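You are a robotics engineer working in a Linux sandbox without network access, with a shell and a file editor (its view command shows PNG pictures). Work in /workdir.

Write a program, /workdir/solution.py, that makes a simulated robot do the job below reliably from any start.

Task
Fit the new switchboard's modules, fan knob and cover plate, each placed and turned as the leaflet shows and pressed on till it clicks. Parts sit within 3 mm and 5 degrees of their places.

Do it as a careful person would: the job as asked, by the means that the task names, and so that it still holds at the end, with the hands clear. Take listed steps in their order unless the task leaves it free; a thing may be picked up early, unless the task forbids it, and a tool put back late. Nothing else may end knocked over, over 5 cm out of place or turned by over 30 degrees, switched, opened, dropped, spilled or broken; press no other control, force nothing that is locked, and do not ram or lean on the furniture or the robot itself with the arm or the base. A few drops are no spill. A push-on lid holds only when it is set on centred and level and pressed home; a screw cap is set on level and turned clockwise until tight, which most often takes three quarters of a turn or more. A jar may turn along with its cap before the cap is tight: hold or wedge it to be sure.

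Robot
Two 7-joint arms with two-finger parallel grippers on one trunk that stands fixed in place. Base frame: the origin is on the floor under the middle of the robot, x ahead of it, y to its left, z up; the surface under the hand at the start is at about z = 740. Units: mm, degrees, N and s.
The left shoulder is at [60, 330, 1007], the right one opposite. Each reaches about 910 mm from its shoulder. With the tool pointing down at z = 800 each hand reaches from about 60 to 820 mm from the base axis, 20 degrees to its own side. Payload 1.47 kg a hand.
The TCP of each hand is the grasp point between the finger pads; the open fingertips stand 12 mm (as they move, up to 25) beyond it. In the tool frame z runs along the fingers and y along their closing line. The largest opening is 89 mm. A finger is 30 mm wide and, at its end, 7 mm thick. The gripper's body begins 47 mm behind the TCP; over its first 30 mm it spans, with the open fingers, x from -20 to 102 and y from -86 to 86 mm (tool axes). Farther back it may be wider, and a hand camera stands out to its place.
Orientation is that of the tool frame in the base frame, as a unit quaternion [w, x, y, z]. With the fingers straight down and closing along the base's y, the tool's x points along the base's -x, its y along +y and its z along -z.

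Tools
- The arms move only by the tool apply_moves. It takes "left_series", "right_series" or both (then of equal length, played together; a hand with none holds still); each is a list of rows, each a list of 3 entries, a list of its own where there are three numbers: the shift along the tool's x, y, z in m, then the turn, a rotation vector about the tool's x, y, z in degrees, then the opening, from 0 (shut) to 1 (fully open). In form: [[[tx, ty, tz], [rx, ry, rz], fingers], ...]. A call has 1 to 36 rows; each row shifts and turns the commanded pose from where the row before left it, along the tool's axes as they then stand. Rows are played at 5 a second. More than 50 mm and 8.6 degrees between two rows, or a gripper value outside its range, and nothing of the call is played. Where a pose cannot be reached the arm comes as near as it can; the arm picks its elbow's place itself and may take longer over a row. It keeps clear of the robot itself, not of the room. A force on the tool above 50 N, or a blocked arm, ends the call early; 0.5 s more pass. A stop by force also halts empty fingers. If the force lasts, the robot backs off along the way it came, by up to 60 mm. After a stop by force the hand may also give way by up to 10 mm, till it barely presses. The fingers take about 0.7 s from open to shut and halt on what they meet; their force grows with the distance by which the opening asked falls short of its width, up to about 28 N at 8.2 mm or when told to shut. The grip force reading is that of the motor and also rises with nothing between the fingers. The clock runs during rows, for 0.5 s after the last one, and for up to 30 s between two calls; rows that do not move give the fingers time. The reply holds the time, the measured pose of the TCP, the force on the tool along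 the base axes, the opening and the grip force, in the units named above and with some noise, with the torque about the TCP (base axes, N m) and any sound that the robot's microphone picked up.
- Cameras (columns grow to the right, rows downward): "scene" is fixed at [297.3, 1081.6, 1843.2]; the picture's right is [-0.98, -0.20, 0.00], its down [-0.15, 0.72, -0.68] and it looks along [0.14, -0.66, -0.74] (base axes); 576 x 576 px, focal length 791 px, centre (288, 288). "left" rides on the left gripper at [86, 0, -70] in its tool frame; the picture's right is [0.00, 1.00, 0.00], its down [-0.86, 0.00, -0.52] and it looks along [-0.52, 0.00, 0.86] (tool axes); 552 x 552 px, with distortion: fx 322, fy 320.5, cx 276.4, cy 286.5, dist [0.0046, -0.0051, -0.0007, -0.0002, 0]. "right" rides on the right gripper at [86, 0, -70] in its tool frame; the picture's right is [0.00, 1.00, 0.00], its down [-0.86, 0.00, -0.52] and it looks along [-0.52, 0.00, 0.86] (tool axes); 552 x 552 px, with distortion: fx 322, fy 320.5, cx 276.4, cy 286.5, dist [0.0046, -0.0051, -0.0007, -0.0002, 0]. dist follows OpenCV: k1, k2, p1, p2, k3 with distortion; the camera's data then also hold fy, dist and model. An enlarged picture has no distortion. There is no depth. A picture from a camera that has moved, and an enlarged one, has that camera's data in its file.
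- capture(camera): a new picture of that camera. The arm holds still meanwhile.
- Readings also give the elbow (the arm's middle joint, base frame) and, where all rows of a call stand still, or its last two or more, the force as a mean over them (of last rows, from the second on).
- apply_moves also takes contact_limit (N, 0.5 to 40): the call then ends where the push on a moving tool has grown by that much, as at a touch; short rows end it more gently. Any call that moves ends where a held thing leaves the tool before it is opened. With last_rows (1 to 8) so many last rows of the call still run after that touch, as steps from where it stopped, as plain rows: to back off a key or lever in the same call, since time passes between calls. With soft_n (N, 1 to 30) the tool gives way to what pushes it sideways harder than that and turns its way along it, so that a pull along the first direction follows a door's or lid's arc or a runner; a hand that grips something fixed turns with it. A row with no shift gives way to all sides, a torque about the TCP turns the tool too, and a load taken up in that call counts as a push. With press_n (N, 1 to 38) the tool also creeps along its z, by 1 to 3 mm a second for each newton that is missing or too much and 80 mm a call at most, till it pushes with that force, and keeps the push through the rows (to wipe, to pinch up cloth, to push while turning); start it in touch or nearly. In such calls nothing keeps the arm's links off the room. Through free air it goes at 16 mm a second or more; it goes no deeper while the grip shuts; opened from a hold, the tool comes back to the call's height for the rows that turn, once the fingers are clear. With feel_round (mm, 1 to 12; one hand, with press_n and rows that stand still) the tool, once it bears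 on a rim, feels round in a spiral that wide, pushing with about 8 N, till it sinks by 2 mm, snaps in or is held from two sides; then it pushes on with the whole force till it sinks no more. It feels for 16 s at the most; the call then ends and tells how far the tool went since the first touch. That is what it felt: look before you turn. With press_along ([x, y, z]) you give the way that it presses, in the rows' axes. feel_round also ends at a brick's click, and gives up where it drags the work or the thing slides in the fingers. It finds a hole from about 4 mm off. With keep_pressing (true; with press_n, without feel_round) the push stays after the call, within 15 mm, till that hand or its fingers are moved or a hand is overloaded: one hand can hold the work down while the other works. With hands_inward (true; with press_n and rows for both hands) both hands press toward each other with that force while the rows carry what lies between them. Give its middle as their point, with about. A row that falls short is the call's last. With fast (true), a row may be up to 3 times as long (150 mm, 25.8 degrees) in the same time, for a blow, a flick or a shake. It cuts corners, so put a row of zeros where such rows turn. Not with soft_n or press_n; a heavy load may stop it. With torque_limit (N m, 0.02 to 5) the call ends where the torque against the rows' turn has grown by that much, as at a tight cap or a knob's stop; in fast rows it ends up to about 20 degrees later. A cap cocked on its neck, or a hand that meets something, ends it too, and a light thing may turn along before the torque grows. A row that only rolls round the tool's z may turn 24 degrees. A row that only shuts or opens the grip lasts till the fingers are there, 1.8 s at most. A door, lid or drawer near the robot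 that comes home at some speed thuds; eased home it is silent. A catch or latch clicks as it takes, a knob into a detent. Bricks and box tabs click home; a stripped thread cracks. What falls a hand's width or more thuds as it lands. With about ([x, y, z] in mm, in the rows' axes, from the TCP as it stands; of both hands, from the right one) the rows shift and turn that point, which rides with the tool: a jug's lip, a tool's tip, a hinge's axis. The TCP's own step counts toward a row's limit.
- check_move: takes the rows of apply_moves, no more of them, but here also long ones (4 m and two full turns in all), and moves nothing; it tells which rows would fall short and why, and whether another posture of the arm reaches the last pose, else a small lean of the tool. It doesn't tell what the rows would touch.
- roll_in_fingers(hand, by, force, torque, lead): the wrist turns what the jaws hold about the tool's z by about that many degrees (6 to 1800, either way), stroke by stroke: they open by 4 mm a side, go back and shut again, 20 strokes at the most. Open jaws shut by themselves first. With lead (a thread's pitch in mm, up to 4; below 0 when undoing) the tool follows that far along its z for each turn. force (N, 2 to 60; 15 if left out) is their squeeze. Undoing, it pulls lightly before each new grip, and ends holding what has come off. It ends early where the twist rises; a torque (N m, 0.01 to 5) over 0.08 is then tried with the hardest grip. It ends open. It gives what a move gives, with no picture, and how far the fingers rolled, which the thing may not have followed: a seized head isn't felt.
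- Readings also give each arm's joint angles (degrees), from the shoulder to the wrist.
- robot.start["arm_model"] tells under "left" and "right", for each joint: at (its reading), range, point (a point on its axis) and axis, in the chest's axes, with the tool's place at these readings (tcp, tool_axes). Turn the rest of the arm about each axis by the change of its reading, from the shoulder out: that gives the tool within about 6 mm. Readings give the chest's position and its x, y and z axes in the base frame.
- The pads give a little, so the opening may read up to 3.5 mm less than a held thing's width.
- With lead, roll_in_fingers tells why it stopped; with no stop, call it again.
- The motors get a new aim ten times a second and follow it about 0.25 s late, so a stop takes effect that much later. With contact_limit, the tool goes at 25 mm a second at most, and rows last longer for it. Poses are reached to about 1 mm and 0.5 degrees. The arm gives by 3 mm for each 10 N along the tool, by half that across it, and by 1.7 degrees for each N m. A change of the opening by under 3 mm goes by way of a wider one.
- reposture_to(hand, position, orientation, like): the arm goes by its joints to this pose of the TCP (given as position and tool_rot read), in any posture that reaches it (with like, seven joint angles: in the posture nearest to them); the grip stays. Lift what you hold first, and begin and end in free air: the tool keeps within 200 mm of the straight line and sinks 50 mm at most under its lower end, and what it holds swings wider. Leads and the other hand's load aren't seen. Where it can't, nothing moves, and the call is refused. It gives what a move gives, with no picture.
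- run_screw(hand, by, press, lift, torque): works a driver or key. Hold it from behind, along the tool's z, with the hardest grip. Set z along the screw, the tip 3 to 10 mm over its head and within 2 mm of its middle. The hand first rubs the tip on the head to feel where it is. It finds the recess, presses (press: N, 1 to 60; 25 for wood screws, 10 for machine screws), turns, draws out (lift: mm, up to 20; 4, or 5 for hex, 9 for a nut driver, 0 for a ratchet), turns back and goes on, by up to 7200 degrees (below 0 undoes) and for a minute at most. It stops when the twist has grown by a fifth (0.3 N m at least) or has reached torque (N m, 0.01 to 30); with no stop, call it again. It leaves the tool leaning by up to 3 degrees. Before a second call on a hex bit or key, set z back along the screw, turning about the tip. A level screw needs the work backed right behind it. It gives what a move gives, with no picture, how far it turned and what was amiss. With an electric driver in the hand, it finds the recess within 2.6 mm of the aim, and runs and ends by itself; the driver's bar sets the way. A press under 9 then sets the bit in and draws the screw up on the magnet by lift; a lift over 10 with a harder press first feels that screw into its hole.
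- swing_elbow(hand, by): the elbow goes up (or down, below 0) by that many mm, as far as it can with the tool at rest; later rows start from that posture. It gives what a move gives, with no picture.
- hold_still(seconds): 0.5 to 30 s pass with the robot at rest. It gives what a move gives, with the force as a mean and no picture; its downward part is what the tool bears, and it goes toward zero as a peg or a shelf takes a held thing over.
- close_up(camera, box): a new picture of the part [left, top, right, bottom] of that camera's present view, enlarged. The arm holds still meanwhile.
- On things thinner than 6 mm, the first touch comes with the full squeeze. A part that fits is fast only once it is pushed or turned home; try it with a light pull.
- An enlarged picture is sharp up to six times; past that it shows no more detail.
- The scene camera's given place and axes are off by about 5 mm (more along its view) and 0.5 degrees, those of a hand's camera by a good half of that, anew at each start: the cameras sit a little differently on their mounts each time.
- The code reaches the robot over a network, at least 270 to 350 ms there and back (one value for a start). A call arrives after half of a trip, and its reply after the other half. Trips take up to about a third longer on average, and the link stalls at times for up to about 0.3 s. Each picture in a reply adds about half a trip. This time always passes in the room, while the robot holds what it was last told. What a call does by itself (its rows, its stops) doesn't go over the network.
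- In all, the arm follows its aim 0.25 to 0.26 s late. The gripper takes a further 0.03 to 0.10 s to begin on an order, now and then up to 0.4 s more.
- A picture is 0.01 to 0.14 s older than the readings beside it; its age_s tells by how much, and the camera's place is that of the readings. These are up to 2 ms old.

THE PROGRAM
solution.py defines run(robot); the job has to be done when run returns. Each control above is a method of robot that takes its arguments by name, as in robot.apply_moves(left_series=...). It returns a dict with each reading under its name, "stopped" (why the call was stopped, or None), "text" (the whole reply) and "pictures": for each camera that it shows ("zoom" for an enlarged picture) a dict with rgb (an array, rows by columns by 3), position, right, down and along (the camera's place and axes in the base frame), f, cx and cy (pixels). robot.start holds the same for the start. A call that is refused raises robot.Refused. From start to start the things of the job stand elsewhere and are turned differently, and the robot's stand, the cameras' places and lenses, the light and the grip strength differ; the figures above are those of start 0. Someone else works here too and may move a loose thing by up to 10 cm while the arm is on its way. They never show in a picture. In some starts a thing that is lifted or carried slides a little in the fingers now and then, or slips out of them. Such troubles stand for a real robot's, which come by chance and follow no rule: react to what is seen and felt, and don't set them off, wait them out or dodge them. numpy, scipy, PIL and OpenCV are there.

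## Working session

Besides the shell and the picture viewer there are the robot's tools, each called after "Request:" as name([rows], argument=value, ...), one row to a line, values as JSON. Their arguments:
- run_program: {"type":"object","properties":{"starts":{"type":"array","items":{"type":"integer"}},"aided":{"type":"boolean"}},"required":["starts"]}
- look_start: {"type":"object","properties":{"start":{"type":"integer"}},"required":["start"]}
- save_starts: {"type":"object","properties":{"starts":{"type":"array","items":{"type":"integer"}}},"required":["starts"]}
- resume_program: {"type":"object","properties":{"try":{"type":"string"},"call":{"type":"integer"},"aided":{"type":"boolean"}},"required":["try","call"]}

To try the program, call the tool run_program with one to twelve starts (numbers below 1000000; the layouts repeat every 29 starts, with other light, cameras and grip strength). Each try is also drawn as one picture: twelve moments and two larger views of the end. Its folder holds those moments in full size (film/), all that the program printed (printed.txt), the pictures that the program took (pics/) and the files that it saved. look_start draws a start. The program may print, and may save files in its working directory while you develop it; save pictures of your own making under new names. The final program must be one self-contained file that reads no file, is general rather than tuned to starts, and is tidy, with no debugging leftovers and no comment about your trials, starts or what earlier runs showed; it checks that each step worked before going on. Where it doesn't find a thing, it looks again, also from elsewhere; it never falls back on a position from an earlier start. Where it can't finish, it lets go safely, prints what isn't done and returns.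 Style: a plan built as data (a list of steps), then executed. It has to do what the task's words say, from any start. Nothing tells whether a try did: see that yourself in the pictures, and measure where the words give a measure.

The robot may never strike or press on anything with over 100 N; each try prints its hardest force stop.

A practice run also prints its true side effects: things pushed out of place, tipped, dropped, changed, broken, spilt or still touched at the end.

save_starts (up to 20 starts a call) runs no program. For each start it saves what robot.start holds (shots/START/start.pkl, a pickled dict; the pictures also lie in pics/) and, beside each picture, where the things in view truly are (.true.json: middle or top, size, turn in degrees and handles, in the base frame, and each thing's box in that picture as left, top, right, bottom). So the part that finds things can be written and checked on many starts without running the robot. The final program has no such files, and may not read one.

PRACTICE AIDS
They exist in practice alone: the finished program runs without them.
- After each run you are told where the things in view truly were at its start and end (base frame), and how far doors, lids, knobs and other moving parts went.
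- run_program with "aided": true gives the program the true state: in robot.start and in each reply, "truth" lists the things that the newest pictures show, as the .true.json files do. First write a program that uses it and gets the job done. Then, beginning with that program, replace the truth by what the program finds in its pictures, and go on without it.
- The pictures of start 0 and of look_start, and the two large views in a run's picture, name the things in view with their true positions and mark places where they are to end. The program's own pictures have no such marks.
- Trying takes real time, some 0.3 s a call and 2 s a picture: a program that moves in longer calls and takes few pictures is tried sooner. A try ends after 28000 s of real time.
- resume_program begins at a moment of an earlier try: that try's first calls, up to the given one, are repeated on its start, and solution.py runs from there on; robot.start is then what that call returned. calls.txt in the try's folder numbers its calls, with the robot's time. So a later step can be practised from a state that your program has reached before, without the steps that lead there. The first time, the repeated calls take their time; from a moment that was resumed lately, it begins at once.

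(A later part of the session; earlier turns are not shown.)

```bash
cd /workdir && cp solution.py tmp/final_v2.py && cp -r src tmp/src_037 && md5sum solution.py && diff tmp/final_v1.py solution.py | grep '^>' | cut -c1-140 | head -50; grep -n -i "truth\|pickle\|open(\|debug\|trial\|imwrite\|\.last\b" solution.py; grep -n "print(" solution.py; python3 -m pyflakes solution.py 2>&1 | head
```

```text
19428fe105ecc6e9c6e06c1bb6c5e163  solution.py
>         self.mount, self.tint, self.camera_offsets = np.zeros(6), None, {}
>         self.pose_by_camera(robot.start["pictures"][side])
>     def pose_by_camera(self, data):
>         """The tool's pose by a picture's data, which is finer than the TCP's reading but is offset from it.
> 
>         The calibration takes up the part of the offset that turns with the tool; the rest is taken off here.
>         """
>         at = camera @ inverse(CAMERA_ON_TOOL)
>         self.camera_offsets[self.reply["t"]] = np.c_[np.eye(3), at[:3, :3], at[:3, 3] - self.measured[:3, 3]]
>         if self.mount.any():
>             terms = np.vstack([0.4 * np.eye(6, 7), *self.camera_offsets.values()])
>             at[:3, 3] -= np.linalg.lstsq(terms[:, :6], terms[:, 6], rcond=None)[0][:3]
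>         return at
> 
>     def picture(self, data):
>         hand_pose = self.pose_by_camera(data)
>         """Turns the knob on its shaft till it points the right way. Once it has clicked on, it is stiff to turn."""
>             if abs(askew) < (3.5 if self.sounds["snap"] > self.sounds["pop"] else 2):
>         wide, sounds = ("socket", "regulator"), self.sounds
>             for _ in range(4):   # it can pop out again as the fingers leave it
>                 snaps = sounds["snap"]
>                 if sounds["pop"] > 0:
>                     with contextlib.suppress(Trouble):
>                         self.press(step, step, KINDS[step.kind].presses[:2])
>                 if not (clicks := sounds["snap"] - snaps):
>                     break
>                 sounds.subtract(pop=clicks, snap=clicks)
>         clicks = min(sounds["pop"], sounds["snap"])   # it may have clicked again under some other touch
>         sounds.subtract(pop=clicks, snap=clicks)
>         if sounds.pop("pop") > 0:
>         self.secure(step)
>             self.secure(step)
>         forces = KINDS[step.kind].presses
>         if self.press(step, thing, forces[:1] if self.sounds["snap"] else forces) > SEATED or not self.sounds["snap"]:
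>         if step.kind == "knob":   # it clicks on whichever way it points
>             self.point_knob(step, thing)
>         self.sounds["snap"] -= 1
>         self.sounds.clear()
1777:            print("A part may be loose: one was heard to pop out, and none clicked when pressed again.")
1835:                print(f"Trying again: {trouble}.")
1863:        print(f"Stopped: {trouble}.")
1866:    print("Not fitted: " + ", ".join(left) + "." if left else "All parts are fitted.")
python3.13: No module named pyflakes
```

Request:
run_program(starts=[5810,5811,5812,5813,5814,5815,5816,5817,5818,5819])

```text
start 5810: the program ran to its end; ended at 730 s after 369 calls; force stops 0; side effects: none; picture: runs/038_start5810/film.png
truly, at the start (base frame, mm): grid box middle [640.0, 106.0, 767.0], turned -90.0 degrees; rocker module middle [583.0, -381.0, 756.0], turned -25.0 degrees; rocker module middle [718.0, -221.0, 760.0], turned -170.0 degrees; rocker module middle [796.0, -274.0, 756.0], turned 68.0 degrees; rocker module middle [610.0, -281.0, 760.0], turned 72.0 degrees; regulator module middle [689.0, -91.0, 764.0], turned 72.0 degrees; indicator module middle [444.0, -241.0, 756.0], turned 78.0 degrees; socket module middle [652.0, -388.0, 755.0], turned 53.0 degrees; power module middle [483.0, 28.0, 756.0], turned 25.0 degrees; charger module middle [537.0, -253.0, 759.0], turned 10.0 degrees; blank module middle [449.0, -177.0, 755.0], turned -14.0 degrees; fan knob middle [493.0, 162.0, 747.0], turned 55.0 degrees; cover plate middle [602.0, 444.0, 756.0], turned 7.0 degrees; module tray middle [615.0, -190.0, 745.0], turned -90.0 degrees; cover tray middle [643.0, 436.0, 746.0], turned -101.0 degrees
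truly, at the end (base frame, mm): grid box middle [640.0, 106.0, 767.0], turned -90.0 degrees; rocker module middle [675.0, 118.0, 790.0], turned -90.0 degrees; rocker module middle [675.0, 163.0, 790.0], turned -91.0 degrees; rocker module middle [675.0, 95.0, 790.0], turned -90.0 degrees; rocker module middle [675.0, 140.0, 790.0], turned -90.0 degrees; regulator module middle [675.0, 61.0, 794.0], turned -90.0 degrees; indicator module middle [606.0, 163.0, 790.0], turned 90.0 degrees; socket module middle [606.0, 129.0, 789.0], turned -90.0 degrees; power module middle [605.0, 95.0, 790.0], turned -90.0 degrees; charger module middle [606.0, 73.0, 789.0], turned 89.0 degrees; blank module middle [605.0, 50.0, 789.0], turned -91.0 degrees; fan knob middle [675.0, 61.0, 811.0], turned -89.0 degrees; cover plate middle [640.0, 106.0, 798.0], turned -90.0 degrees; cover tray middle [643.0, 436.0, 746.0], turned -101.0 degrees
All parts are fitted.

start 5811: the program ran to its end; ended at 790 s after 403 calls; force stops 0; side effects: none; picture: runs/038_start5811/film.png
truly, at the start (base frame, mm): grid box middle [696.0, 118.0, 767.0], turned -92.0 degrees; rocker module middle [700.0, -378.0, 756.0], turned -55.0 degrees; rocker module middle [524.0, -32.0, 756.0], turned -93.0 degrees; rocker module middle [739.0, -273.0, 760.0], turned 110.0 degrees; rocker module middle [605.0, -85.0, 760.0], turned 172.0 degrees; regulator module middle [586.0, -251.0, 764.0], turned -122.0 degrees; indicator module middle [841.0, -165.0, 756.0], turned -128.0 degrees; socket module middle [792.0, -394.0, 755.0], turned -43.0 degrees; power module middle [476.0, -208.0, 756.0], turned -73.0 degrees; charger module middle [492.0, 123.0, 755.0], turned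 142.0 degrees; blank module middle [499.0, -368.0, 755.0], turned -78.0 degrees; fan knob middle [737.0, -118.0, 751.0], turned -152.0 degrees; cover plate middle [715.0, 513.0, 756.0], turned -165.0 degrees; module tray middle [665.0, -190.0, 745.0], turned -90.0 degrees; cover tray middle [681.0, 430.0, 746.0], turned -91.0 degrees
truly, at the end (base frame, mm): grid box middle [696.0, 118.0, 767.0], turned -92.0 degrees; rocker module middle [731.0, 129.0, 790.0], turned -91.0 degrees; rocker module middle [733.0, 174.0, 790.0], turned -92.0 degrees; rocker module middle [730.0, 106.0, 790.0], turned -92.0 degrees; rocker module middle [732.0, 151.0, 790.0], turned -91.0 degrees; regulator module middle [729.0, 72.0, 794.0], turned -91.0 degrees; indicator module middle [664.0, 176.0, 790.0], turned -92.0 degrees; socket module middle [662.0, 142.0, 789.0], turned -92.0 degrees; power module middle [662.0, 108.0, 790.0], turned -92.0 degrees; charger module middle [661.0, 86.0, 789.0], turned 88.0 degrees; blank module middle [660.0, 63.0, 789.0], turned -92.0 degrees; fan knob middle [729.0, 72.0, 811.0], turned -93.0 degrees; cover plate middle [696.0, 118.0, 798.0], turned 88.0 degrees; cover tray middle [682.0, 425.0, 746.0], turned -91.0 degrees
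All parts are fitted.

start 5812: the program ran to its end; ended at 698 s after 367 calls; force stops 0; side effects: none; picture: runs/038_start5812/film.png
truly, at the start (base frame, mm): grid box middle [640.0, 17.0, 767.0], turned -87.0 degrees; rocker module middle [487.0, -11.0, 756.0], turned 5.0 degrees; rocker module middle [542.0, -334.0, 760.0], turned 62.0 degrees; rocker module middle [528.0, -273.0, 760.0], turned 96.0 degrees; rocker module middle [708.0, -346.0, 760.0], turned -58.0 degrees; regulator module middle [782.0, -297.0, 760.0], turned 62.0 degrees; indicator module middle [486.0, -100.0, 756.0], turned 37.0 degrees; socket module middle [664.0, -509.0, 755.0], turned 142.0 degrees; power module middle [583.0, -254.0, 760.0], turned 179.0 degrees; charger module middle [449.0, -175.0, 755.0], turned -2.0 degrees; blank module middle [441.0, -341.0, 755.0], turned 134.0 degrees; fan knob middle [542.0, -205.0, 751.0], turned 23.0 degrees; cover plate middle [616.0, 395.0, 754.0], turned -101.0 degrees; module tray middle [615.0, -290.0, 745.0], turned -90.0 degrees
truly, at the end (base frame, mm): grid box middle [640.0, 17.0, 767.0], turned -87.0 degrees; rocker module middle [671.0, 75.0, 790.0], turned -86.0 degrees; rocker module middle [676.0, 8.0, 790.0], turned -87.0 degrees; rocker module middle [673.0, 53.0, 790.0], turned -87.0 degrees; rocker module middle [674.0, 30.0, 790.0], turned -87.0 degrees; regulator module middle [677.0, -26.0, 794.0], turned -87.0 degrees; indicator module middle [603.0, 71.0, 790.0], turned 93.0 degrees; socket module middle [604.0, 37.0, 789.0], turned -87.0 degrees; power module middle [606.0, 4.0, 790.0], turned -87.0 degrees; charger module middle [608.0, -19.0, 790.0], turned 93.0 degrees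; blank module middle [609.0, -41.0, 789.0], turned -87.0 degrees; fan knob middle [677.0, -26.0, 811.0], turned -87.0 degrees; cover plate middle [640.0, 17.0, 798.0], turned 93.0 degrees; cover tray middle [603.0, 356.0, 746.0], turned -105.0 degrees; module tray middle [615.0, -290.0, 745.0], turned -90.0 degrees
Trying again: the cover slipped from the fingers.
All parts are fitted.

start 5813: the program ran to its end; ended at 832 s after 415 calls; force stops 0; side effects: none; picture: runs/038_start5813/film.png
truly, at the start (base frame, mm): grid box middle [693.0, 14.0, 767.0], turned -88.0 degrees; rocker module middle [509.0, -124.0, 756.0], turned -117.0 degrees; rocker module middle [613.0, -478.0, 756.0], turned 19.0 degrees; rocker module middle [483.0, -285.0, 756.0], turned 53.0 degrees; rocker module middle [724.0, -379.0, 760.0], turned 36.0 degrees; regulator module middle [688.0, -210.0, 764.0], turned -82.0 degrees; indicator module middle [835.0, -340.0, 756.0], turned 112.0 degrees; socket module middle [595.0, -318.0, 759.0], turned 154.0 degrees; power module middle [528.0, -28.0, 756.0], turned 20.0 degrees; charger module middle [733.0, -317.0, 759.0], turned 0.0 degrees; blank module middle [500.0, -438.0, 755.0], turned -146.0 degrees; fan knob middle [842.0, -254.0, 747.0], turned 45.0 degrees; cover plate middle [597.0, 356.0, 756.0], turned -173.0 degrees; module tray middle [665.0, -290.0, 745.0], turned -90.0 degrees; cover tray middle [625.0, 328.0, 746.0], turned -91.0 degrees
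truly, at the end (base frame, mm): grid box middle [693.0, 14.0, 767.0], turned -88.0 degrees; rocker module middle [725.0, 72.0, 790.0], turned -88.0 degrees; rocker module middle [727.0, 4.0, 790.0], turned -88.0 degrees; rocker module middle [726.0, 49.0, 790.0], turned -88.0 degrees; rocker module middle [727.0, 27.0, 790.0], turned -88.0 degrees; regulator module middle [729.0, -29.0, 794.0], turned -88.0 degrees; indicator module middle [657.0, 69.0, 790.0], turned 92.0 degrees; socket module middle [657.0, 35.0, 789.0], turned -88.0 degrees; power module middle [659.0, 2.0, 790.0], turned -88.0 degrees; charger module middle [660.0, -21.0, 789.0], turned 92.0 degrees; blank module middle [660.0, -43.0, 789.0], turned -88.0 degrees; fan knob middle [729.0, -29.0, 811.0], turned -89.0 degrees; cover plate middle [693.0, 14.0, 798.0], turned 92.0 degrees; cover tray middle [625.0, 328.0, 746.0], turned -91.0 degrees; module tray middle [665.0, -290.0, 745.0], turned -90.0 degrees
All parts are fitted.

start 5814: the program ran to its end; ended at 633 s after 323 calls; force stops 0; side effects: none; picture: runs/038_start5814/film.png
truly, at the start (base frame, mm): grid box middle [630.0, 65.0, 767.0], turned -90.0 degrees; rocker module middle [684.0, -290.0, 760.0], turned -47.0 degrees; rocker module middle [485.0, 35.0, 756.0], turned 12.0 degrees; rocker module middle [708.0, -130.0, 760.0], turned 96.0 degrees; rocker module middle [805.0, -215.0, 756.0], turned 158.0 degrees; regulator module middle [493.0, -434.0, 760.0], turned -125.0 degrees; indicator module middle [681.0, -399.0, 756.0], turned -50.0 degrees; socket module middle [432.0, -178.0, 755.0], turned -111.0 degrees; power module middle [726.0, -229.0, 760.0], turned 96.0 degrees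; charger module middle [664.0, -460.0, 755.0], turned -150.0 degrees; blank module middle [633.0, -198.0, 759.0], turned 151.0 degrees; fan knob middle [788.0, 174.0, 747.0], turned -49.0 degrees; cover plate middle [654.0, 337.0, 756.0], turned -155.0 degrees; module tray middle [615.0, -240.0, 745.0], turned -90.0 degrees; cover tray middle [620.0, 370.0, 746.0], turned -90.0 degrees
truly, at the end (base frame, mm): grid box middle [630.0, 65.0, 767.0], turned -90.0 degrees; rocker module middle [665.0, 54.0, 790.0], turned -90.0 degrees; rocker module middle [664.0, 122.0, 790.0], turned -90.0 degrees; rocker module middle [665.0, 77.0, 790.0], turned -90.0 degrees; rocker module middle [665.0, 99.0, 790.0], turned -90.0 degrees; regulator module middle [665.0, 20.0, 794.0], turned -90.0 degrees; indicator module middle [596.0, 122.0, 790.0], turned -90.0 degrees; socket module middle [596.0, 88.0, 789.0], turned -90.0 degrees; power module middle [596.0, 54.0, 790.0], turned -90.0 degrees; charger module middle [596.0, 32.0, 789.0], turned -90.0 degrees; blank module middle [596.0, 9.0, 789.0], turned -90.0 degrees; fan knob middle [665.0, 20.0, 811.0], turned -90.0 degrees; cover plate middle [630.0, 65.0, 798.0], turned 90.0 degrees; cover tray middle [620.0, 370.0, 746.0], turned -90.0 degrees; module tray middle [615.0, -240.0, 745.0], turned -90.0 degrees
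All parts are fitted.

start 5815: the program ran to its end; ended at 689 s after 355 calls; force stops 0; side effects: none; picture: runs/038_start5815/film.png
truly, at the start (base frame, mm): grid box middle [690.0, 70.0, 767.0], turned -88.0 degrees; rocker module middle [486.0, -179.0, 756.0], turned -53.0 degrees; rocker module middle [508.0, -444.0, 756.0], turned 13.0 degrees; rocker module middle [526.0, -7.0, 756.0], turned 43.0 degrees; rocker module middle [608.0, -435.0, 756.0], turned -58.0 degrees; regulator module middle [837.0, -229.0, 760.0], turned -122.0 degrees; indicator module middle [772.0, -253.0, 760.0], turned -11.0 degrees; socket module middle [486.0, -316.0, 755.0], turned -60.0 degrees; power module middle [698.0, -148.0, 760.0], turned 31.0 degrees; charger module middle [695.0, -308.0, 759.0], turned 56.0 degrees; blank module middle [745.0, -438.0, 755.0], turned -159.0 degrees; fan knob middle [860.0, -400.0, 747.0], turned -70.0 degrees; cover plate middle [588.0, 432.0, 756.0], turned 38.0 degrees; module tray middle [665.0, -240.0, 745.0], turned -90.0 degrees; cover tray middle [637.0, 400.0, 746.0], turned -82.0 degrees
truly, at the end (base frame, mm): grid box middle [691.0, 70.0, 767.0], turned -88.0 degrees; rocker module middle [724.0, 128.0, 790.0], turned -88.0 degrees; rocker module middle [726.0, 60.0, 790.0], turned -88.0 degrees; rocker module middle [725.0, 105.0, 790.0], turned -88.0 degrees; rocker module middle [725.0, 83.0, 790.0], turned -88.0 degrees; regulator module middle [726.0, 26.0, 794.0], turned -88.0 degrees; indicator module middle [655.0, 126.0, 790.0], turned 92.0 degrees; socket module middle [655.0, 92.0, 789.0], turned -88.0 degrees; power module middle [657.0, 58.0, 790.0], turned -88.0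 degrees; charger module middle [658.0, 36.0, 789.0], turned 92.0 degrees; blank module middle [658.0, 13.0, 789.0], turned -88.0 degrees; fan knob middle [726.0, 26.0, 811.0], turned -90.0 degrees; cover plate middle [691.0, 70.0, 798.0], turned -88.0 degrees; cover tray middle [637.0, 400.0, 746.0], turned -82.0 degrees
All parts are fitted.

start 5816: the program ran to its end; ended at 747 s after 392 calls; force stops 0; side effects: none; picture: runs/038_start5816/film.png
truly, at the start (base frame, mm): grid box middle [610.0, 153.0, 767.0], turned 19.0 degrees; rocker module middle [610.0, -82.0, 760.0], turned -117.0 degrees; rocker module middle [425.0, -176.0, 756.0], turned -34.0 degrees; rocker module middle [726.0, -340.0, 756.0], turned 54.0 degrees; rocker module middle [691.0, -63.0, 760.0], turned 79.0 degrees; regulator module middle [786.0, -108.0, 760.0], turned -143.0 degrees; indicator module middle [582.0, -354.0, 756.0], turned -138.0 degrees; socket module middle [658.0, -174.0, 759.0], turned 168.0 degrees; power module middle [413.0, -105.0, 756.0], turned 5.0 degrees; charger module middle [559.0, -168.0, 759.0], turned -38.0 degrees; blank module middle [466.0, -321.0, 755.0], turned 112.0 degrees; fan knob middle [662.0, -236.0, 751.0], turned 57.0 degrees; cover plate middle [579.0, 524.0, 756.0], turned -18.0 degrees; module tray middle [615.0, -140.0, 745.0], turned -90.0 degrees; cover tray middle [562.0, 452.0, 746.0], turned -91.0 degrees
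truly, at the end (base frame, mm): grid box middle [611.0, 153.0, 767.0], turned 19.0 degrees; rocker module middle [589.0, 182.0, 790.0], turned 19.0 degrees; rocker module middle [568.0, 175.0, 791.0], turned 19.0 degrees; rocker module middle [546.0, 168.0, 790.0], turned 18.0 degrees; rocker module middle [611.0, 189.0, 790.0], turned 19.0 degrees; regulator module middle [642.0, 200.0, 794.0], turned 19.0 degrees; indicator module middle [568.0, 103.0, 790.0], turned -162.0 degrees; socket module middle [600.0, 113.0, 789.0], turned 18.0 degrees; power module middle [633.0, 124.0, 790.0], turned 19.0 degrees; charger module middle [654.0, 131.0, 789.0], turned 19.0 degrees; blank module middle [675.0, 138.0, 789.0], turned -161.0 degrees; fan knob middle [642.0, 200.0, 811.0], turned 17.0 degrees; cover plate middle [611.0, 153.0, 798.0], turned 18.0 degrees; cover tray middle [561.0, 449.0, 746.0], turned -91.0 degrees
All parts are fitted.

start 5817: the program ran to its end; ended at 917 s after 490 calls; force stops 0; side effects: none; picture: runs/038_start5817/film.png
truly, at the start (base frame, mm): grid box middle [667.0, 65.0, 767.0], turned -96.0 degrees; rocker module middle [487.0, 111.0, 756.0], turned 61.0 degrees; rocker module middle [620.0, -277.0, 760.0], turned 75.0 degrees; rocker module middle [772.0, -432.0, 756.0], turned -178.0 degrees; rocker module middle [483.0, -222.0, 756.0], turned -12.0 degrees; regulator module middle [740.0, -214.0, 764.0], turned -116.0 degrees; indicator module middle [588.0, -461.0, 756.0], turned -159.0 degrees; socket module middle [776.0, -317.0, 759.0], turned -90.0 degrees; power module middle [673.0, -410.0, 756.0], turned 29.0 degrees; charger module middle [642.0, -124.0, 759.0], turned 85.0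 degrees; blank module middle [843.0, -417.0, 755.0], turned 149.0 degrees; fan knob middle [508.0, -315.0, 747.0], turned 95.0 degrees; cover plate middle [630.0, 451.0, 756.0], turned -72.0 degrees
truly, at the end (base frame, mm): grid box middle [667.0, 65.0, 767.0], turned -96.0 degrees; rocker module middle [708.0, 118.0, 790.0], turned -96.0 degrees; rocker module middle [701.0, 51.0, 790.0], turned -96.0 degrees; rocker module middle [703.0, 73.0, 790.0], turned -96.0 degrees; rocker module middle [706.0, 95.0, 790.0], turned -96.0 degrees; regulator module middle [697.0, 17.0, 794.0], turned -96.0 degrees; indicator module middle [639.0, 125.0, 790.0], turned -96.0 degrees; socket module middle [635.0, 91.0, 789.0], turned -96.0 degrees; power module middle [632.0, 58.0, 790.0], turned -96.0 degrees; charger module middle [630.0, 35.0, 789.0], turned 84.0 degrees; blank module middle [628.0, 13.0, 789.0], turned -96.0 degrees; fan knob middle [697.0, 17.0, 811.0], turned -96.0 degrees; cover plate middle [667.0, 65.0, 798.0], turned -96.0 degrees; cover tray middle [660.0, 388.0, 746.0], turned -90.0 degrees
Trying again: the socket does not go into its place.
All parts are fitted.

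start 5818: the program ran to its end; ended at 919 s after 488 calls; force stops 0; side effects: none; picture: runs/038_start5818/film.png
truly, at the start (base frame, mm): grid box middle [644.0, 161.0, 767.0], turned -90.0 degrees; rocker module middle [524.0, -361.0, 756.0], turned -43.0 degrees; rocker module middle [685.0, -181.0, 760.0], turned 15.0 degrees; rocker module middle [532.0, -178.0, 760.0], turned 152.0 degrees; rocker module middle [460.0, 36.0, 756.0], turned -16.0 degrees; regulator module middle [704.0, -74.0, 764.0], turned -47.0 degrees; indicator module middle [416.0, -67.0, 756.0], turned -169.0 degrees; socket module middle [547.0, -48.0, 759.0], turned -173.0 degrees; power module middle [782.0, -269.0, 751.0], turned -167.0 degrees; charger module middle [789.0, -138.0, 755.0], turned 104.0 degrees; blank module middle [738.0, -347.0, 755.0], turned -139.0 degrees; fan knob middle [810.0, -216.0, 747.0], turned 96.0 degrees; cover plate middle [533.0, 541.0, 756.0], turned 28.0 degrees; cover tray middle [569.0, 517.0, 746.0], turned -65.0 degrees
truly, at the end (base frame, mm): grid box middle [644.0, 161.0, 767.0], turned -90.0 degrees; rocker module middle [678.0, 172.0, 790.0], turned -90.0 degrees; rocker module middle [678.0, 150.0, 790.0], turned -90.0 degrees; rocker module middle [679.0, 195.0, 790.0], turned -90.0 degrees; rocker module middle [678.0, 217.0, 790.0], turned -90.0 degrees; regulator module middle [678.0, 116.0, 794.0], turned -90.0 degrees; indicator module middle [609.0, 218.0, 790.0], turned 90.0 degrees; socket module middle [609.0, 184.0, 789.0], turned -90.0 degrees; power module middle [610.0, 150.0, 790.0], turned -90.0 degrees; charger module middle [609.0, 128.0, 789.0], turned -90.0 degrees; blank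 module middle [609.0, 105.0, 789.0], turned -90.0 degrees; fan knob middle [678.0, 116.0, 811.0], turned -90.0 degrees; cover plate middle [644.0, 161.0, 798.0], turned -90.0 degrees; cover tray middle [569.0, 517.0, 746.0], turned -65.0 degrees
All parts are fitted.

start 5819: the program ran to its end; ended at 673 s after 364 calls; force stops 0; side effects: none; picture: runs/038_start5819/film.png
truly, at the start (base frame, mm): grid box middle [673.0, 16.0, 767.0], turned -90.0 degrees; rocker module middle [821.0, -148.0, 756.0], turned -152.0 degrees; rocker module middle [687.0, -383.0, 760.0], turned -141.0 degrees; rocker module middle [483.0, -207.0, 756.0], turned -139.0 degrees; rocker module middle [816.0, -54.0, 756.0], turned -31.0 degrees; regulator module middle [759.0, -240.0, 764.0], turned -59.0 degrees; indicator module middle [581.0, -526.0, 756.0], turned 140.0 degrees; socket module middle [720.0, -499.0, 755.0], turned -20.0 degrees; power module middle [654.0, -210.0, 760.0], turned 129.0 degrees; charger module middle [513.0, -25.0, 755.0], turned -142.0 degrees; blank module middle [481.0, -448.0, 755.0], turned -18.0 degrees; fan knob middle [520.0, -102.0, 747.0], turned 63.0 degrees; cover plate middle [652.0, 307.0, 756.0], turned 174.0 degrees; cover tray middle [665.0, 341.0, 746.0], turned -79.0 degrees; module tray middle [665.0, -290.0, 745.0], turned -90.0 degrees
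truly, at the end (base frame, mm): grid box middle [673.0, 16.0, 767.0], turned -90.0 degrees; rocker module middle [708.0, 50.0, 790.0], turned -90.0 degrees; rocker module middle [708.0, 27.0, 790.0], turned -90.0 degrees; rocker module middle [708.0, 72.0, 791.0], turned -90.0 degrees; rocker module middle [708.0, 5.0, 790.0], turned -90.0 degrees; regulator module middle [707.0, -29.0, 794.0], turned -91.0 degrees; indicator module middle [639.0, 72.0, 790.0], turned -90.0 degrees; socket module middle [639.0, 38.0, 789.0], turned -90.0 degrees; power module middle [639.0, 5.0, 791.0], turned -90.0 degrees; charger module middle [639.0, -18.0, 789.0], turned -90.0 degrees; blank module middle [639.0, -40.0, 789.0], turned 90.0 degrees; fan knob middle [707.0, -29.0, 811.0], turned -89.0 degrees; cover plate middle [673.0, 16.0, 798.0], turned 90.0 degrees; cover tray middle [665.0, 341.0, 746.0], turned -79.0 degrees; module tray middle [665.0, -290.0, 745.0], turned -90.0 degrees
truly, parts that move: pink mailer right inner wall turns from 90 (shut) to 0 (open) degrees: 0 at the start, 0 to 0 on the way, 0 at the end
All parts are fitted.
```

View /workdir/runs/038_start5812/film.png

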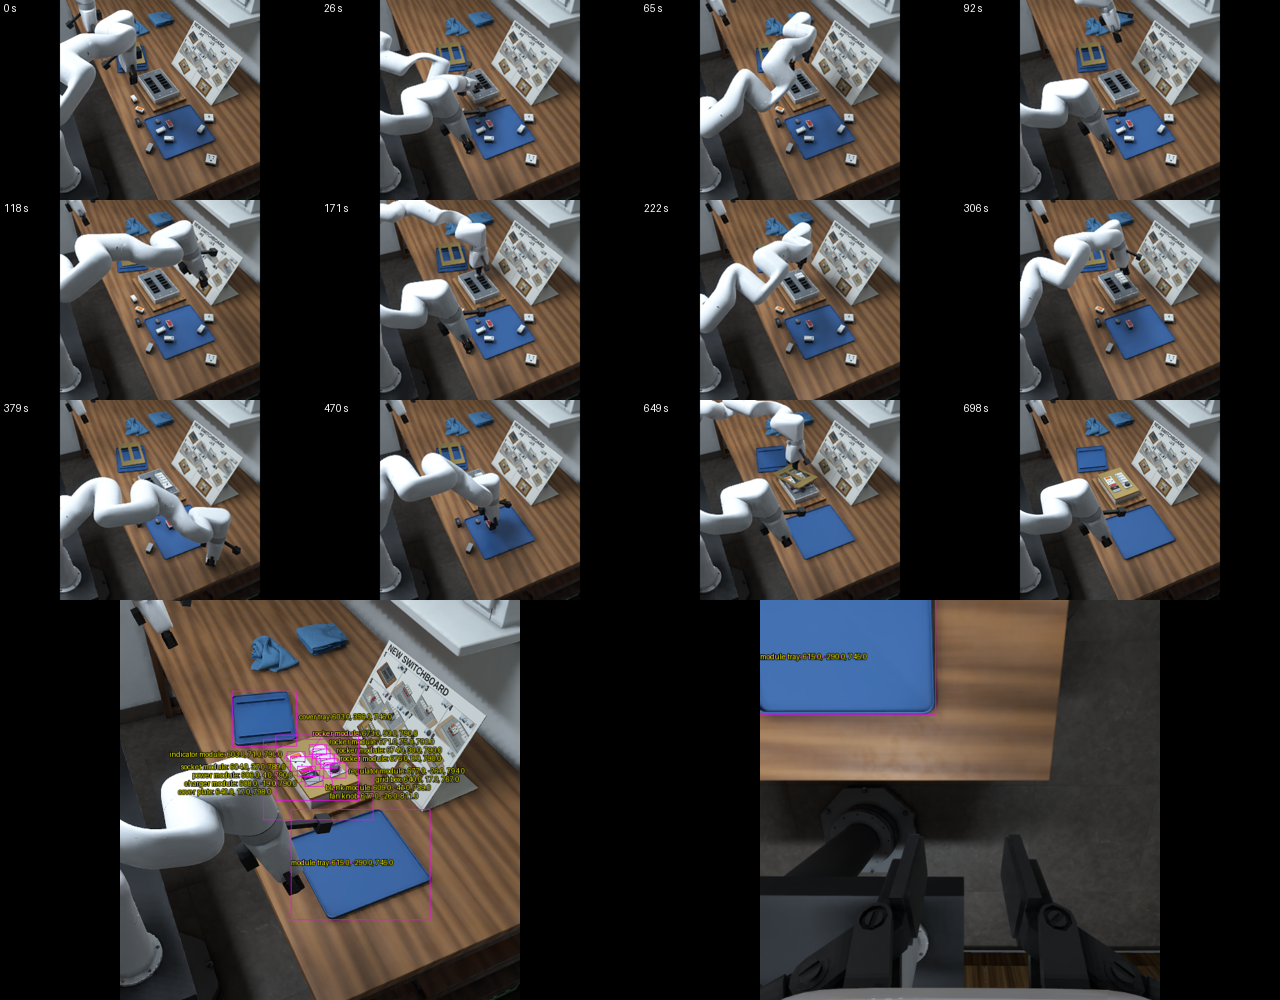

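Request:
run_program(starts=[5820,5821,5822,5823,5824,5825,5826,5827,5828,5829])

```text
start 5820: the program ran to its end; ended at 804 s after 427 calls; force stops 0; side effects: none; picture: runs/039_start5820/film.png
truly, at the start (base frame, mm): grid box middle [683.0, 118.0, 767.0], turned -2.0 degrees; rocker module middle [679.0, -57.0, 756.0], turned -134.0 degrees; rocker module middle [486.0, -348.0, 756.0], turned 94.0 degrees; rocker module middle [489.0, -146.0, 756.0], turned 55.0 degrees; rocker module middle [594.0, -36.0, 756.0], turned -20.0 degrees; regulator module middle [619.0, -150.0, 764.0], turned 163.0 degrees; indicator module middle [847.0, -416.0, 756.0], turned 128.0 degrees; socket module middle [723.0, -268.0, 759.0], turned 65.0 degrees; power module middle [838.0, -252.0, 756.0], turned 144.0 degrees; charger module middle [710.0, -157.0, 759.0], turned -23.0 degrees; blank module middle [721.0, -426.0, 755.0], turned 154.0 degrees; fan knob middle [519.0, -17.0, 747.0], turned 7.0 degrees; cover plate middle [595.0, 446.0, 756.0], turned 151.0 degrees
truly, at the end (base frame, mm): grid box middle [683.0, 118.0, 767.0], turned -2.0 degrees; rocker module middle [695.0, 152.0, 790.0], turned -2.0 degrees; rocker module middle [673.0, 153.0, 790.0], turned -2.0 degrees; rocker module middle [650.0, 153.0, 790.0], turned -2.0 degrees; rocker module middle [628.0, 154.0, 790.0], turned -2.0 degrees; regulator module middle [729.0, 151.0, 794.0], turned -2.0 degrees; indicator module middle [626.0, 85.0, 790.0], turned 178.0 degrees; socket module middle [659.0, 84.0, 789.0], turned -2.0 degrees; power module middle [924.0, -300.0, 756.0], turned 143.0 degrees; charger module middle [710.0, -157.0, 759.0], turned -23.0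 degrees; blank module middle [721.0, -426.0, 755.0], turned 154.0 degrees; fan knob middle [519.0, -17.0, 747.0], turned 7.0 degrees; cover plate middle [595.0, 446.0, 756.0], turned 151.0 degrees; cover tray middle [646.0, 397.0, 746.0], turned -97.0 degrees
Trying again: there is no way to carry the power.
Trying again: there is no way to carry the power.
Trying again: there is no way to carry the power.
Trying again: there is no way to carry the power.
Trying again: there is no way to carry the power.
Trying again: there is no way to carry the power.
Trying again: there is no way to carry the power.
Trying again: there is no way to carry the power.
Trying again: there is no way to carry the power.
Trying again: there is no way to carry the power.
Trying again: there is no way to carry the power.
Trying again: there is no way to carry the power.
Trying again: there is no way to carry the power.
Trying again: there is no way to carry the power.
Trying again: there is no way to carry the power.
Trying again: there is no way to carry the power.
Trying again: there is no way to carry the power.
Stopped: the power could not be fitted.
Not fitted: power, blank, charger, knob, cover.

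start 5821: the program ran to its end; ended at 736 s after 363 calls; force stops 0; side effects: none; picture: runs/039_start5821/film.png
truly, at the start (base frame, mm): grid box middle [693.0, 12.0, 767.0], turned -90.0 degrees; rocker module middle [472.0, 23.0, 756.0], turned -155.0 degrees; rocker module middle [643.0, -449.0, 756.0], turned 53.0 degrees; rocker module middle [484.0, -142.0, 756.0], turned 29.0 degrees; rocker module middle [703.0, -289.0, 760.0], turned -69.0 degrees; regulator module middle [552.0, -478.0, 760.0], turned -15.0 degrees; indicator module middle [469.0, -239.0, 756.0], turned -156.0 degrees; socket module middle [845.0, -251.0, 755.0], turned 123.0 degrees; power module middle [607.0, -327.0, 760.0], turned 104.0 degrees; charger module middle [600.0, -233.0, 759.0], turned -21.0 degrees; blank module middle [552.0, -311.0, 759.0], turned 162.0 degrees; fan knob middle [781.0, -354.0, 751.0], turned 106.0 degrees; cover plate middle [647.0, 393.0, 756.0], turned 177.0 degrees; cover tray middle [636.0, 365.0, 746.0], turned -77.0 degrees; module tray middle [665.0, -290.0, 745.0], turned -90.0 degrees
truly, at the end (base frame, mm): grid box middle [693.0, 12.0, 767.0], turned -90.0 degrees; rocker module middle [728.0, 68.0, 790.0], turned -90.0 degrees; rocker module middle [728.0, 0.0, 790.0], turned -91.0 degrees; rocker module middle [728.0, 45.0, 790.0], turned -90.0 degrees; rocker module middle [728.0, 23.0, 790.0], turned -90.0 degrees; regulator module middle [727.0, -34.0, 794.0], turned -90.0 degrees; indicator module middle [659.0, 68.0, 790.0], turned 90.0 degrees; socket module middle [659.0, 34.0, 789.0], turned -90.0 degrees; power module middle [659.0, 1.0, 790.0], turned -91.0 degrees; charger module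 middle [659.0, -22.0, 789.0], turned 90.0 degrees; blank module middle [659.0, -44.0, 789.0], turned -91.0 degrees; fan knob middle [727.0, -34.0, 811.0], turned -91.0 degrees; cover plate middle [693.0, 12.0, 798.0], turned -90.0 degrees; cover tray middle [636.0, 365.0, 746.0], turned -77.0 degrees; module tray middle [665.0, -290.0, 745.0], turned -90.0 degrees
All parts are fitted.

start 5822: the program ran to its end; ended at 678 s after 369 calls; force stops 0; side effects: none; picture: runs/039_start5822/film.png
truly, at the start (base frame, mm): grid box middle [638.0, 18.0, 767.0], turned -91.0 degrees; rocker module middle [780.0, -80.0, 756.0], turned -164.0 degrees; rocker module middle [447.0, -89.0, 756.0], turned 62.0 degrees; rocker module middle [620.0, -376.0, 760.0], turned -161.0 degrees; rocker module middle [433.0, -428.0, 756.0], turned 61.0 degrees; regulator module middle [699.0, -200.0, 764.0], turned -94.0 degrees; indicator module middle [771.0, -444.0, 756.0], turned -80.0 degrees; socket module middle [616.0, -485.0, 755.0], turned -95.0 degrees; power module middle [688.0, -267.0, 760.0], turned -139.0 degrees; charger module middle [789.0, -279.0, 755.0], turned -136.0 degrees; blank module middle [519.0, -206.0, 759.0], turned -173.0 degrees; fan knob middle [440.0, -167.0, 747.0], turned -17.0 degrees; cover plate middle [581.0, 354.0, 756.0], turned 169.0 degrees; module tray middle [615.0, -290.0, 745.0], turned -90.0 degrees; cover tray middle [559.0, 316.0, 746.0], turned -89.0 degrees
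truly, at the end (base frame, mm): grid box middle [638.0, 18.0, 767.0], turned -91.0 degrees; rocker module middle [673.0, 6.0, 790.0], turned -91.0 degrees; rocker module middle [673.0, 73.0, 790.0], turned -91.0 degrees; rocker module middle [673.0, 51.0, 790.0], turned -91.0 degrees; rocker module middle [673.0, 28.0, 791.0], turned -91.0 degrees; regulator module middle [672.0, -28.0, 794.0], turned -91.0 degrees; indicator module middle [604.0, 74.0, 790.0], turned 89.0 degrees; socket module middle [604.0, 41.0, 789.0], turned -91.0 degrees; power module middle [603.0, 7.0, 790.0], turned -91.0 degrees; charger module middle [603.0, -16.0, 789.0], turned -91.0 degrees; blank module middle [603.0, -38.0, 789.0], turned -91.0 degrees; fan knob middle [672.0, -28.0, 811.0], turned -92.0 degrees; cover plate middle [638.0, 18.0, 798.0], turned 89.0 degrees; cover tray middle [559.0, 316.0, 746.0], turned -89.0 degrees; module tray middle [615.0, -290.0, 745.0], turned -90.0 degrees
All parts are fitted.

start 5823: the program ran to its end; ended at 636 s after 343 calls; force stops 0; side effects: none; picture: runs/039_start5823/film.png
truly, at the start (base frame, mm): grid box middle [510.0, 127.0, 767.0], turned 9.0 degrees; rocker module middle [496.0, -89.0, 760.0], turned -91.0 degrees; rocker module middle [384.0, -63.0, 756.0], turned -37.0 degrees; rocker module middle [740.0, -128.0, 756.0], turned 20.0 degrees; rocker module middle [600.0, -357.0, 756.0], turned -179.0 degrees; regulator module middle [669.0, -50.0, 764.0], turned -94.0 degrees; indicator module middle [565.0, -120.0, 760.0], turned -172.0 degrees; socket module middle [563.0, -196.0, 759.0], turned 168.0 degrees; power module middle [522.0, -354.0, 756.0], turned 75.0 degrees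; charger module middle [444.0, -309.0, 755.0], turned -2.0 degrees; blank module middle [385.0, -234.0, 755.0], turned 55.0 degrees; fan knob middle [640.0, -131.0, 751.0], turned 45.0 degrees; cover plate middle [556.0, 576.0, 756.0], turned -53.0 degrees; module tray middle [585.0, -140.0, 745.0], turned -90.0 degrees
truly, at the end (base frame, mm): grid box middle [510.0, 127.0, 767.0], turned 9.0 degrees; rocker module middle [494.0, 159.0, 790.0], turned 9.0 degrees; rocker module middle [449.0, 152.0, 790.0], turned 9.0 degrees; rocker module middle [516.0, 163.0, 790.0], turned 9.0 degrees; rocker module middle [472.0, 156.0, 790.0], turned 9.0 degrees; regulator module middle [549.0, 168.0, 794.0], turned 9.0 degrees; indicator module middle [460.0, 84.0, 790.0], turned -171.0 degrees; socket module middle [494.0, 89.0, 789.0], turned 9.0 degrees; power module middle [527.0, 95.0, 790.0], turned 9.0 degrees; charger module middle [549.0, 98.0, 789.0], turned 9.0 degrees; blank module middle [571.0, 102.0, 789.0], turned 9.0 degrees; fan knob middle [549.0, 168.0, 811.0], turned 9.0 degrees; cover plate middle [510.0, 127.0, 798.0], turned 9.0 degrees; cover tray middle [570.0, 517.0, 746.0], turned -69.0 degrees
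All parts are fitted.

start 5824: the program ran to its end; ended at 746 s after 380 calls; force stops 0; side effects: none; picture: runs/039_start5824/film.png
truly, at the start (base frame, mm): grid box middle [692.0, 5.0, 767.0], turned -88.0 degrees; rocker module middle [853.0, -450.0, 756.0], turned 11.0 degrees; rocker module middle [727.0, -322.0, 760.0], turned -176.0 degrees; rocker module middle [591.0, -258.0, 760.0], turned -127.0 degrees; rocker module middle [766.0, -224.0, 760.0], turned 91.0 degrees; regulator module middle [524.0, 45.0, 760.0], turned 151.0 degrees; indicator module middle [482.0, -85.0, 756.0], turned 118.0 degrees; socket module middle [488.0, -387.0, 755.0], turned -177.0 degrees; power module middle [631.0, -374.0, 760.0], turned 165.0 degrees; charger module middle [459.0, -13.0, 755.0], turned -2.0 degrees; blank module middle [483.0, -473.0, 755.0], turned 130.0 degrees; fan knob middle [569.0, -467.0, 747.0], turned -13.0 degrees; cover plate middle [631.0, 289.0, 756.0], turned 31.0 degrees; cover tray middle [671.0, 341.0, 746.0], turned -77.0 degrees
truly, at the end (base frame, mm): grid box middle [692.0, 5.0, 767.0], turned -88.0 degrees; rocker module middle [726.0, -5.0, 790.0], turned -88.0 degrees; rocker module middle [725.0, 62.0, 790.0], turned -88.0 degrees; rocker module middle [725.0, 40.0, 790.0], turned -88.0 degrees; rocker module middle [726.0, 17.0, 790.0], turned -88.0 degrees; regulator module middle [728.0, -39.0, 794.0], turned -88.0 degrees; indicator module middle [656.0, 60.0, 790.0], turned 92.0 degrees; socket module middle [656.0, 26.0, 789.0], turned -88.0 degrees; power module middle [658.0, -8.0, 790.0], turned -88.0 degrees; charger module middle [659.0, -30.0, 789.0], turned 92.0 degrees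; blank module middle [660.0, -53.0, 789.0], turned -88.0 degrees; fan knob middle [728.0, -39.0, 811.0], turned -89.0 degrees; cover plate middle [692.0, 5.0, 798.0], turned -88.0 degrees; cover tray middle [671.0, 341.0, 746.0], turned -77.0 degrees; module tray middle [665.0, -290.0, 745.0], turned -90.0 degrees
truly, parts that move: pink mailer right inner wall turns from 90 (shut) to 0 (open) degrees: 0 at the start, 0 to 0 on the way, 0 at the end
All parts are fitted.

start 5825: the program ran to its end; ended at 702 s after 369 calls; force stops 0; side effects: none; picture: runs/039_start5825/film.png
truly, at the start (base frame, mm): grid box middle [655.0, 91.0, 767.0], turned -170.0 degrees; rocker module middle [641.0, -156.0, 760.0], turned -68.0 degrees; rocker module middle [628.0, -388.0, 756.0], turned 122.0 degrees; rocker module middle [543.0, -72.0, 756.0], turned 85.0 degrees; rocker module middle [560.0, -258.0, 760.0], turned -8.0 degrees; regulator module middle [650.0, -227.0, 764.0], turned 158.0 degrees; indicator module middle [703.0, -282.0, 760.0], turned 1.0 degrees; socket module middle [647.0, -294.0, 759.0], turned 88.0 degrees; power module middle [617.0, -92.0, 756.0], turned 62.0 degrees; charger module middle [763.0, -283.0, 759.0], turned -146.0 degrees; blank module middle [494.0, -337.0, 755.0], turned 7.0 degrees; fan knob middle [829.0, -147.0, 747.0], turned -116.0 degrees; cover plate middle [706.0, 357.0, 755.0], turned 5.0 degrees; module tray middle [665.0, -240.0, 745.0], turned -90.0 degrees
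truly, at the end (base frame, mm): grid box middle [655.0, 91.0, 767.0], turned -170.0 degrees; rocker module middle [695.0, 63.0, 790.0], turned -170.0 degrees; rocker module middle [672.0, 59.0, 790.0], turned -170.0 degrees; rocker module middle [717.0, 67.0, 790.0], turned -170.0 degrees; rocker module middle [650.0, 55.0, 790.0], turned -170.0 degrees; regulator module middle [617.0, 49.0, 794.0], turned -170.0 degrees; indicator module middle [704.0, 135.0, 790.0], turned 10.0 degrees; socket module middle [671.0, 129.0, 789.0], turned -170.0 degrees; power module middle [638.0, 123.0, 790.0], turned -170.0 degrees; charger module middle [616.0, 119.0, 789.0], turned -169.0 degrees; blank module middle [594.0, 115.0, 789.0], turned 10.0 degrees; fan knob middle [617.0, 49.0, 811.0], turned -170.0 degrees; cover plate middle [655.0, 91.0, 798.0], turned 10.0 degrees; cover tray middle [664.0, 401.0, 746.0], turned -87.0 degrees
All parts are fitted.

start 5826: the program ran to its end; ended at 624 s after 332 calls; force stops 0; side effects: none; picture: runs/039_start5826/film.png
truly, at the start (base frame, mm): grid box middle [665.0, -38.0, 767.0], turned 92.0 degrees; rocker module middle [790.0, -299.0, 756.0], turned -8.0 degrees; rocker module middle [427.0, -109.0, 756.0], turned 134.0 degrees; rocker module middle [437.0, -173.0, 756.0], turned 130.0 degrees; rocker module middle [628.0, -311.0, 760.0], turned -5.0 degrees; regulator module middle [699.0, -250.0, 764.0], turned -94.0 degrees; indicator module middle [521.0, -540.0, 756.0], turned 85.0 degrees; socket module middle [616.0, -421.0, 759.0], turned -160.0 degrees; power module middle [477.0, -20.0, 756.0], turned 8.0 degrees; charger module middle [510.0, -368.0, 759.0], turned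 -90.0 degrees; blank module middle [791.0, -425.0, 755.0], turned 106.0 degrees; fan knob middle [447.0, -320.0, 747.0], turned 36.0 degrees; cover plate middle [574.0, 252.0, 755.0], turned 173.0 degrees; module tray middle [615.0, -340.0, 745.0], turned -90.0 degrees
truly, at the end (base frame, mm): grid box middle [665.0, -38.0, 767.0], turned 92.0 degrees; rocker module middle [631.0, -28.0, 790.0], turned 92.0 degrees; rocker module middle [632.0, -73.0, 790.0], turned 92.0 degrees; rocker module middle [631.0, -50.0, 790.0], turned 92.0 degrees; rocker module middle [633.0, -95.0, 790.0], turned 92.0 degrees; regulator module middle [629.0, 6.0, 794.0], turned 92.0 degrees; indicator module middle [702.0, -93.0, 791.0], turned -88.0 degrees; socket module middle [700.0, -59.0, 789.0], turned 92.0 degrees; power module middle [700.0, -26.0, 790.0], turned 92.0 degrees; charger module middle [699.0, -3.0, 789.0], turned 92.0 degrees; blank module middle [698.0, 19.0, 789.0], turned 92.0 degrees; fan knob middle [629.0, 6.0, 811.0], turned 92.0 degrees; cover plate middle [665.0, -38.0, 798.0], turned 92.0 degrees; module tray middle [615.0, -340.0, 745.0], turned -90.0 degrees; cover tray middle [615.0, 302.0, 746.0], turned -85.0 degrees
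All parts are fitted.

start 5827: the program ran to its end; ended at 638 s after 333 calls; force stops 0; side effects: none; picture: runs/039_start5827/film.png
truly, at the start (base frame, mm): grid box middle [579.0, 57.0, 767.0], turned -89.0 degrees; rocker module middle [385.0, 27.0, 756.0], turned -85.0 degrees; rocker module middle [667.0, -474.0, 756.0], turned 23.0 degrees; rocker module middle [502.0, -424.0, 756.0], turned -85.0 degrees; rocker module middle [681.0, -231.0, 760.0], turned -175.0 degrees; regulator module middle [622.0, -191.0, 764.0], turned -37.0 degrees; indicator module middle [539.0, -217.0, 760.0], turned -173.0 degrees; socket module middle [506.0, -149.0, 759.0], turned 174.0 degrees; power module middle [626.0, -259.0, 760.0], turned 129.0 degrees; charger module middle [425.0, 130.0, 755.0], turned 12.0 degrees; blank module middle [390.0, -266.0, 755.0], turned 140.0 degrees; fan knob middle [738.0, -74.0, 747.0], turned 71.0 degrees; cover plate middle [509.0, 454.0, 756.0], turned -89.0 degrees; module tray middle [565.0, -240.0, 745.0], turned -90.0 degrees; cover tray middle [491.0, 362.0, 746.0], turned -85.0 degrees
truly, at the end (base frame, mm): grid box middle [579.0, 57.0, 767.0], turned -89.0 degrees; rocker module middle [613.0, 114.0, 790.0], turned -89.0 degrees; rocker module middle [614.0, 47.0, 790.0], turned -89.0 degrees; rocker module middle [613.0, 69.0, 790.0], turned -89.0 degrees; rocker module middle [613.0, 92.0, 790.0], turned -89.0 degrees; regulator module middle [614.0, 13.0, 794.0], turned -90.0 degrees; indicator module middle [544.0, 113.0, 790.0], turned -89.0 degrees; socket module middle [544.0, 79.0, 789.0], turned -89.0 degrees; power module middle [544.0, 46.0, 790.0], turned -89.0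 degrees; charger module middle [545.0, 23.0, 789.0], turned 90.0 degrees; blank module middle [545.0, 1.0, 789.0], turned -89.0 degrees; fan knob middle [614.0, 13.0, 811.0], turned -89.0 degrees; cover plate middle [579.0, 57.0, 798.0], turned 91.0 degrees; cover tray middle [490.0, 362.0, 746.0], turned -85.0 degrees; module tray middle [565.0, -240.0, 745.0], turned -90.0 degrees
All parts are fitted.

start 5828: the program ran to its end; ended at 630 s after 333 calls; force stops 0; side effects: none; picture: runs/039_start5828/film.png
truly, at the start (base frame, mm): grid box middle [478.0, 115.0, 767.0], turned 84.0 degrees; rocker module middle [467.0, -198.0, 760.0], turned -112.0 degrees; rocker module middle [581.0, -107.0, 760.0], turned -71.0 degrees; rocker module middle [390.0, -135.0, 756.0], turned -96.0 degrees; rocker module middle [713.0, 53.0, 756.0], turned 59.0 degrees; regulator module middle [582.0, -263.0, 764.0], turned 18.0 degrees; indicator module middle [748.0, -338.0, 756.0], turned 53.0 degrees; socket module middle [506.0, -133.0, 759.0], turned 24.0 degrees; power module middle [738.0, -144.0, 756.0], turned 9.0 degrees; charger module middle [655.0, -209.0, 759.0], turned -172.0 degrees; blank module middle [444.0, -368.0, 755.0], turned -172.0 degrees; fan knob middle [533.0, -364.0, 747.0], turned 54.0 degrees; cover plate middle [602.0, 502.0, 756.0], turned 128.0 degrees; module tray middle [565.0, -190.0, 745.0], turned -90.0 degrees; cover tray middle [528.0, 443.0, 746.0], turned -97.0 degrees
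truly, at the end (base frame, mm): grid box middle [478.0, 115.0, 767.0], turned 84.0 degrees; rocker module middle [443.0, 108.0, 790.0], turned 84.0 degrees; rocker module middle [439.0, 63.0, 790.0], turned 84.0 degrees; rocker module middle [441.0, 85.0, 790.0], turned 84.0 degrees; rocker module middle [445.0, 130.0, 790.0], turned 84.0 degrees; regulator module middle [449.0, 164.0, 794.0], turned 84.0 degrees; indicator module middle [507.0, 56.0, 790.0], turned 84.0 degrees; socket module middle [510.0, 89.0, 789.0], turned 84.0 degrees; power module middle [514.0, 123.0, 790.0], turned 84.0 degrees; charger module middle [516.0, 146.0, 789.0], turned -96.0 degrees; blank module middle [519.0, 168.0, 789.0], turned -96.0 degrees; fan knob middle [449.0, 164.0, 811.0], turned 84.0 degrees; cover plate middle [478.0, 115.0, 798.0], turned 84.0 degrees; cover tray middle [528.0, 443.0, 746.0], turned -97.0 degrees; module tray middle [565.0, -190.0, 745.0], turned -90.0 degrees
All parts are fitted.

start 5829: the program ran to its end; ended at 662 s after 340 calls; force stops 0; side effects: none; picture: runs/039_start5829/film.png
truly, at the start (base frame, mm): grid box middle [586.0, 72.0, 767.0], turned -91.0 degrees; rocker module middle [470.0, -213.0, 760.0], turned 107.0 degrees; rocker module middle [395.0, -403.0, 756.0], turned 128.0 degrees; rocker module middle [544.0, -173.0, 760.0], turned -155.0 degrees; rocker module middle [747.0, -398.0, 756.0], turned -40.0 degrees; regulator module middle [624.0, -177.0, 764.0], turned -26.0 degrees; indicator module middle [372.0, -194.0, 756.0], turned 30.0 degrees; socket module middle [608.0, -284.0, 759.0], turned 9.0 degrees; power module middle [729.0, -311.0, 756.0], turned 142.0 degrees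; charger module middle [433.0, 59.0, 755.0], turned -126.0 degrees; blank module middle [523.0, -339.0, 759.0], turned 149.0 degrees; fan knob middle [720.0, -84.0, 747.0], turned 173.0 degrees; cover plate middle [519.0, 429.0, 756.0], turned -162.0 degrees; module tray middle [565.0, -240.0, 745.0], turned -90.0 degrees; cover tray middle [541.0, 376.0, 746.0], turned -84.0 degrees
truly, at the end (base frame, mm): grid box middle [586.0, 72.0, 767.0], turned -91.0 degrees; rocker module middle [622.0, 128.0, 790.0], turned -91.0 degrees; rocker module middle [622.0, 83.0, 790.0], turned -91.0 degrees; rocker module middle [622.0, 105.0, 790.0], turned -91.0 degrees; rocker module middle [621.0, 60.0, 790.0], turned -91.0 degrees; regulator module middle [620.0, 26.0, 794.0], turned -91.0 degrees; indicator module middle [553.0, 129.0, 790.0], turned 89.0 degrees; socket module middle [552.0, 95.0, 789.0], turned -91.0 degrees; power module middle [552.0, 61.0, 790.0], turned -91.0 degrees; charger module middle [552.0, 39.0, 789.0], turned -91.0 degrees; blank module middle [551.0, 16.0, 790.0], turned -90.0 degrees; fan knob middle [620.0, 26.0, 811.0], turned -92.0 degrees; cover plate middle [586.0, 72.0, 798.0], turned 89.0 degrees; cover tray middle [541.0, 376.0, 746.0], turned -84.0 degrees; module tray middle [565.0, -240.0, 745.0], turned -90.0 degrees
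All parts are fitted.
```

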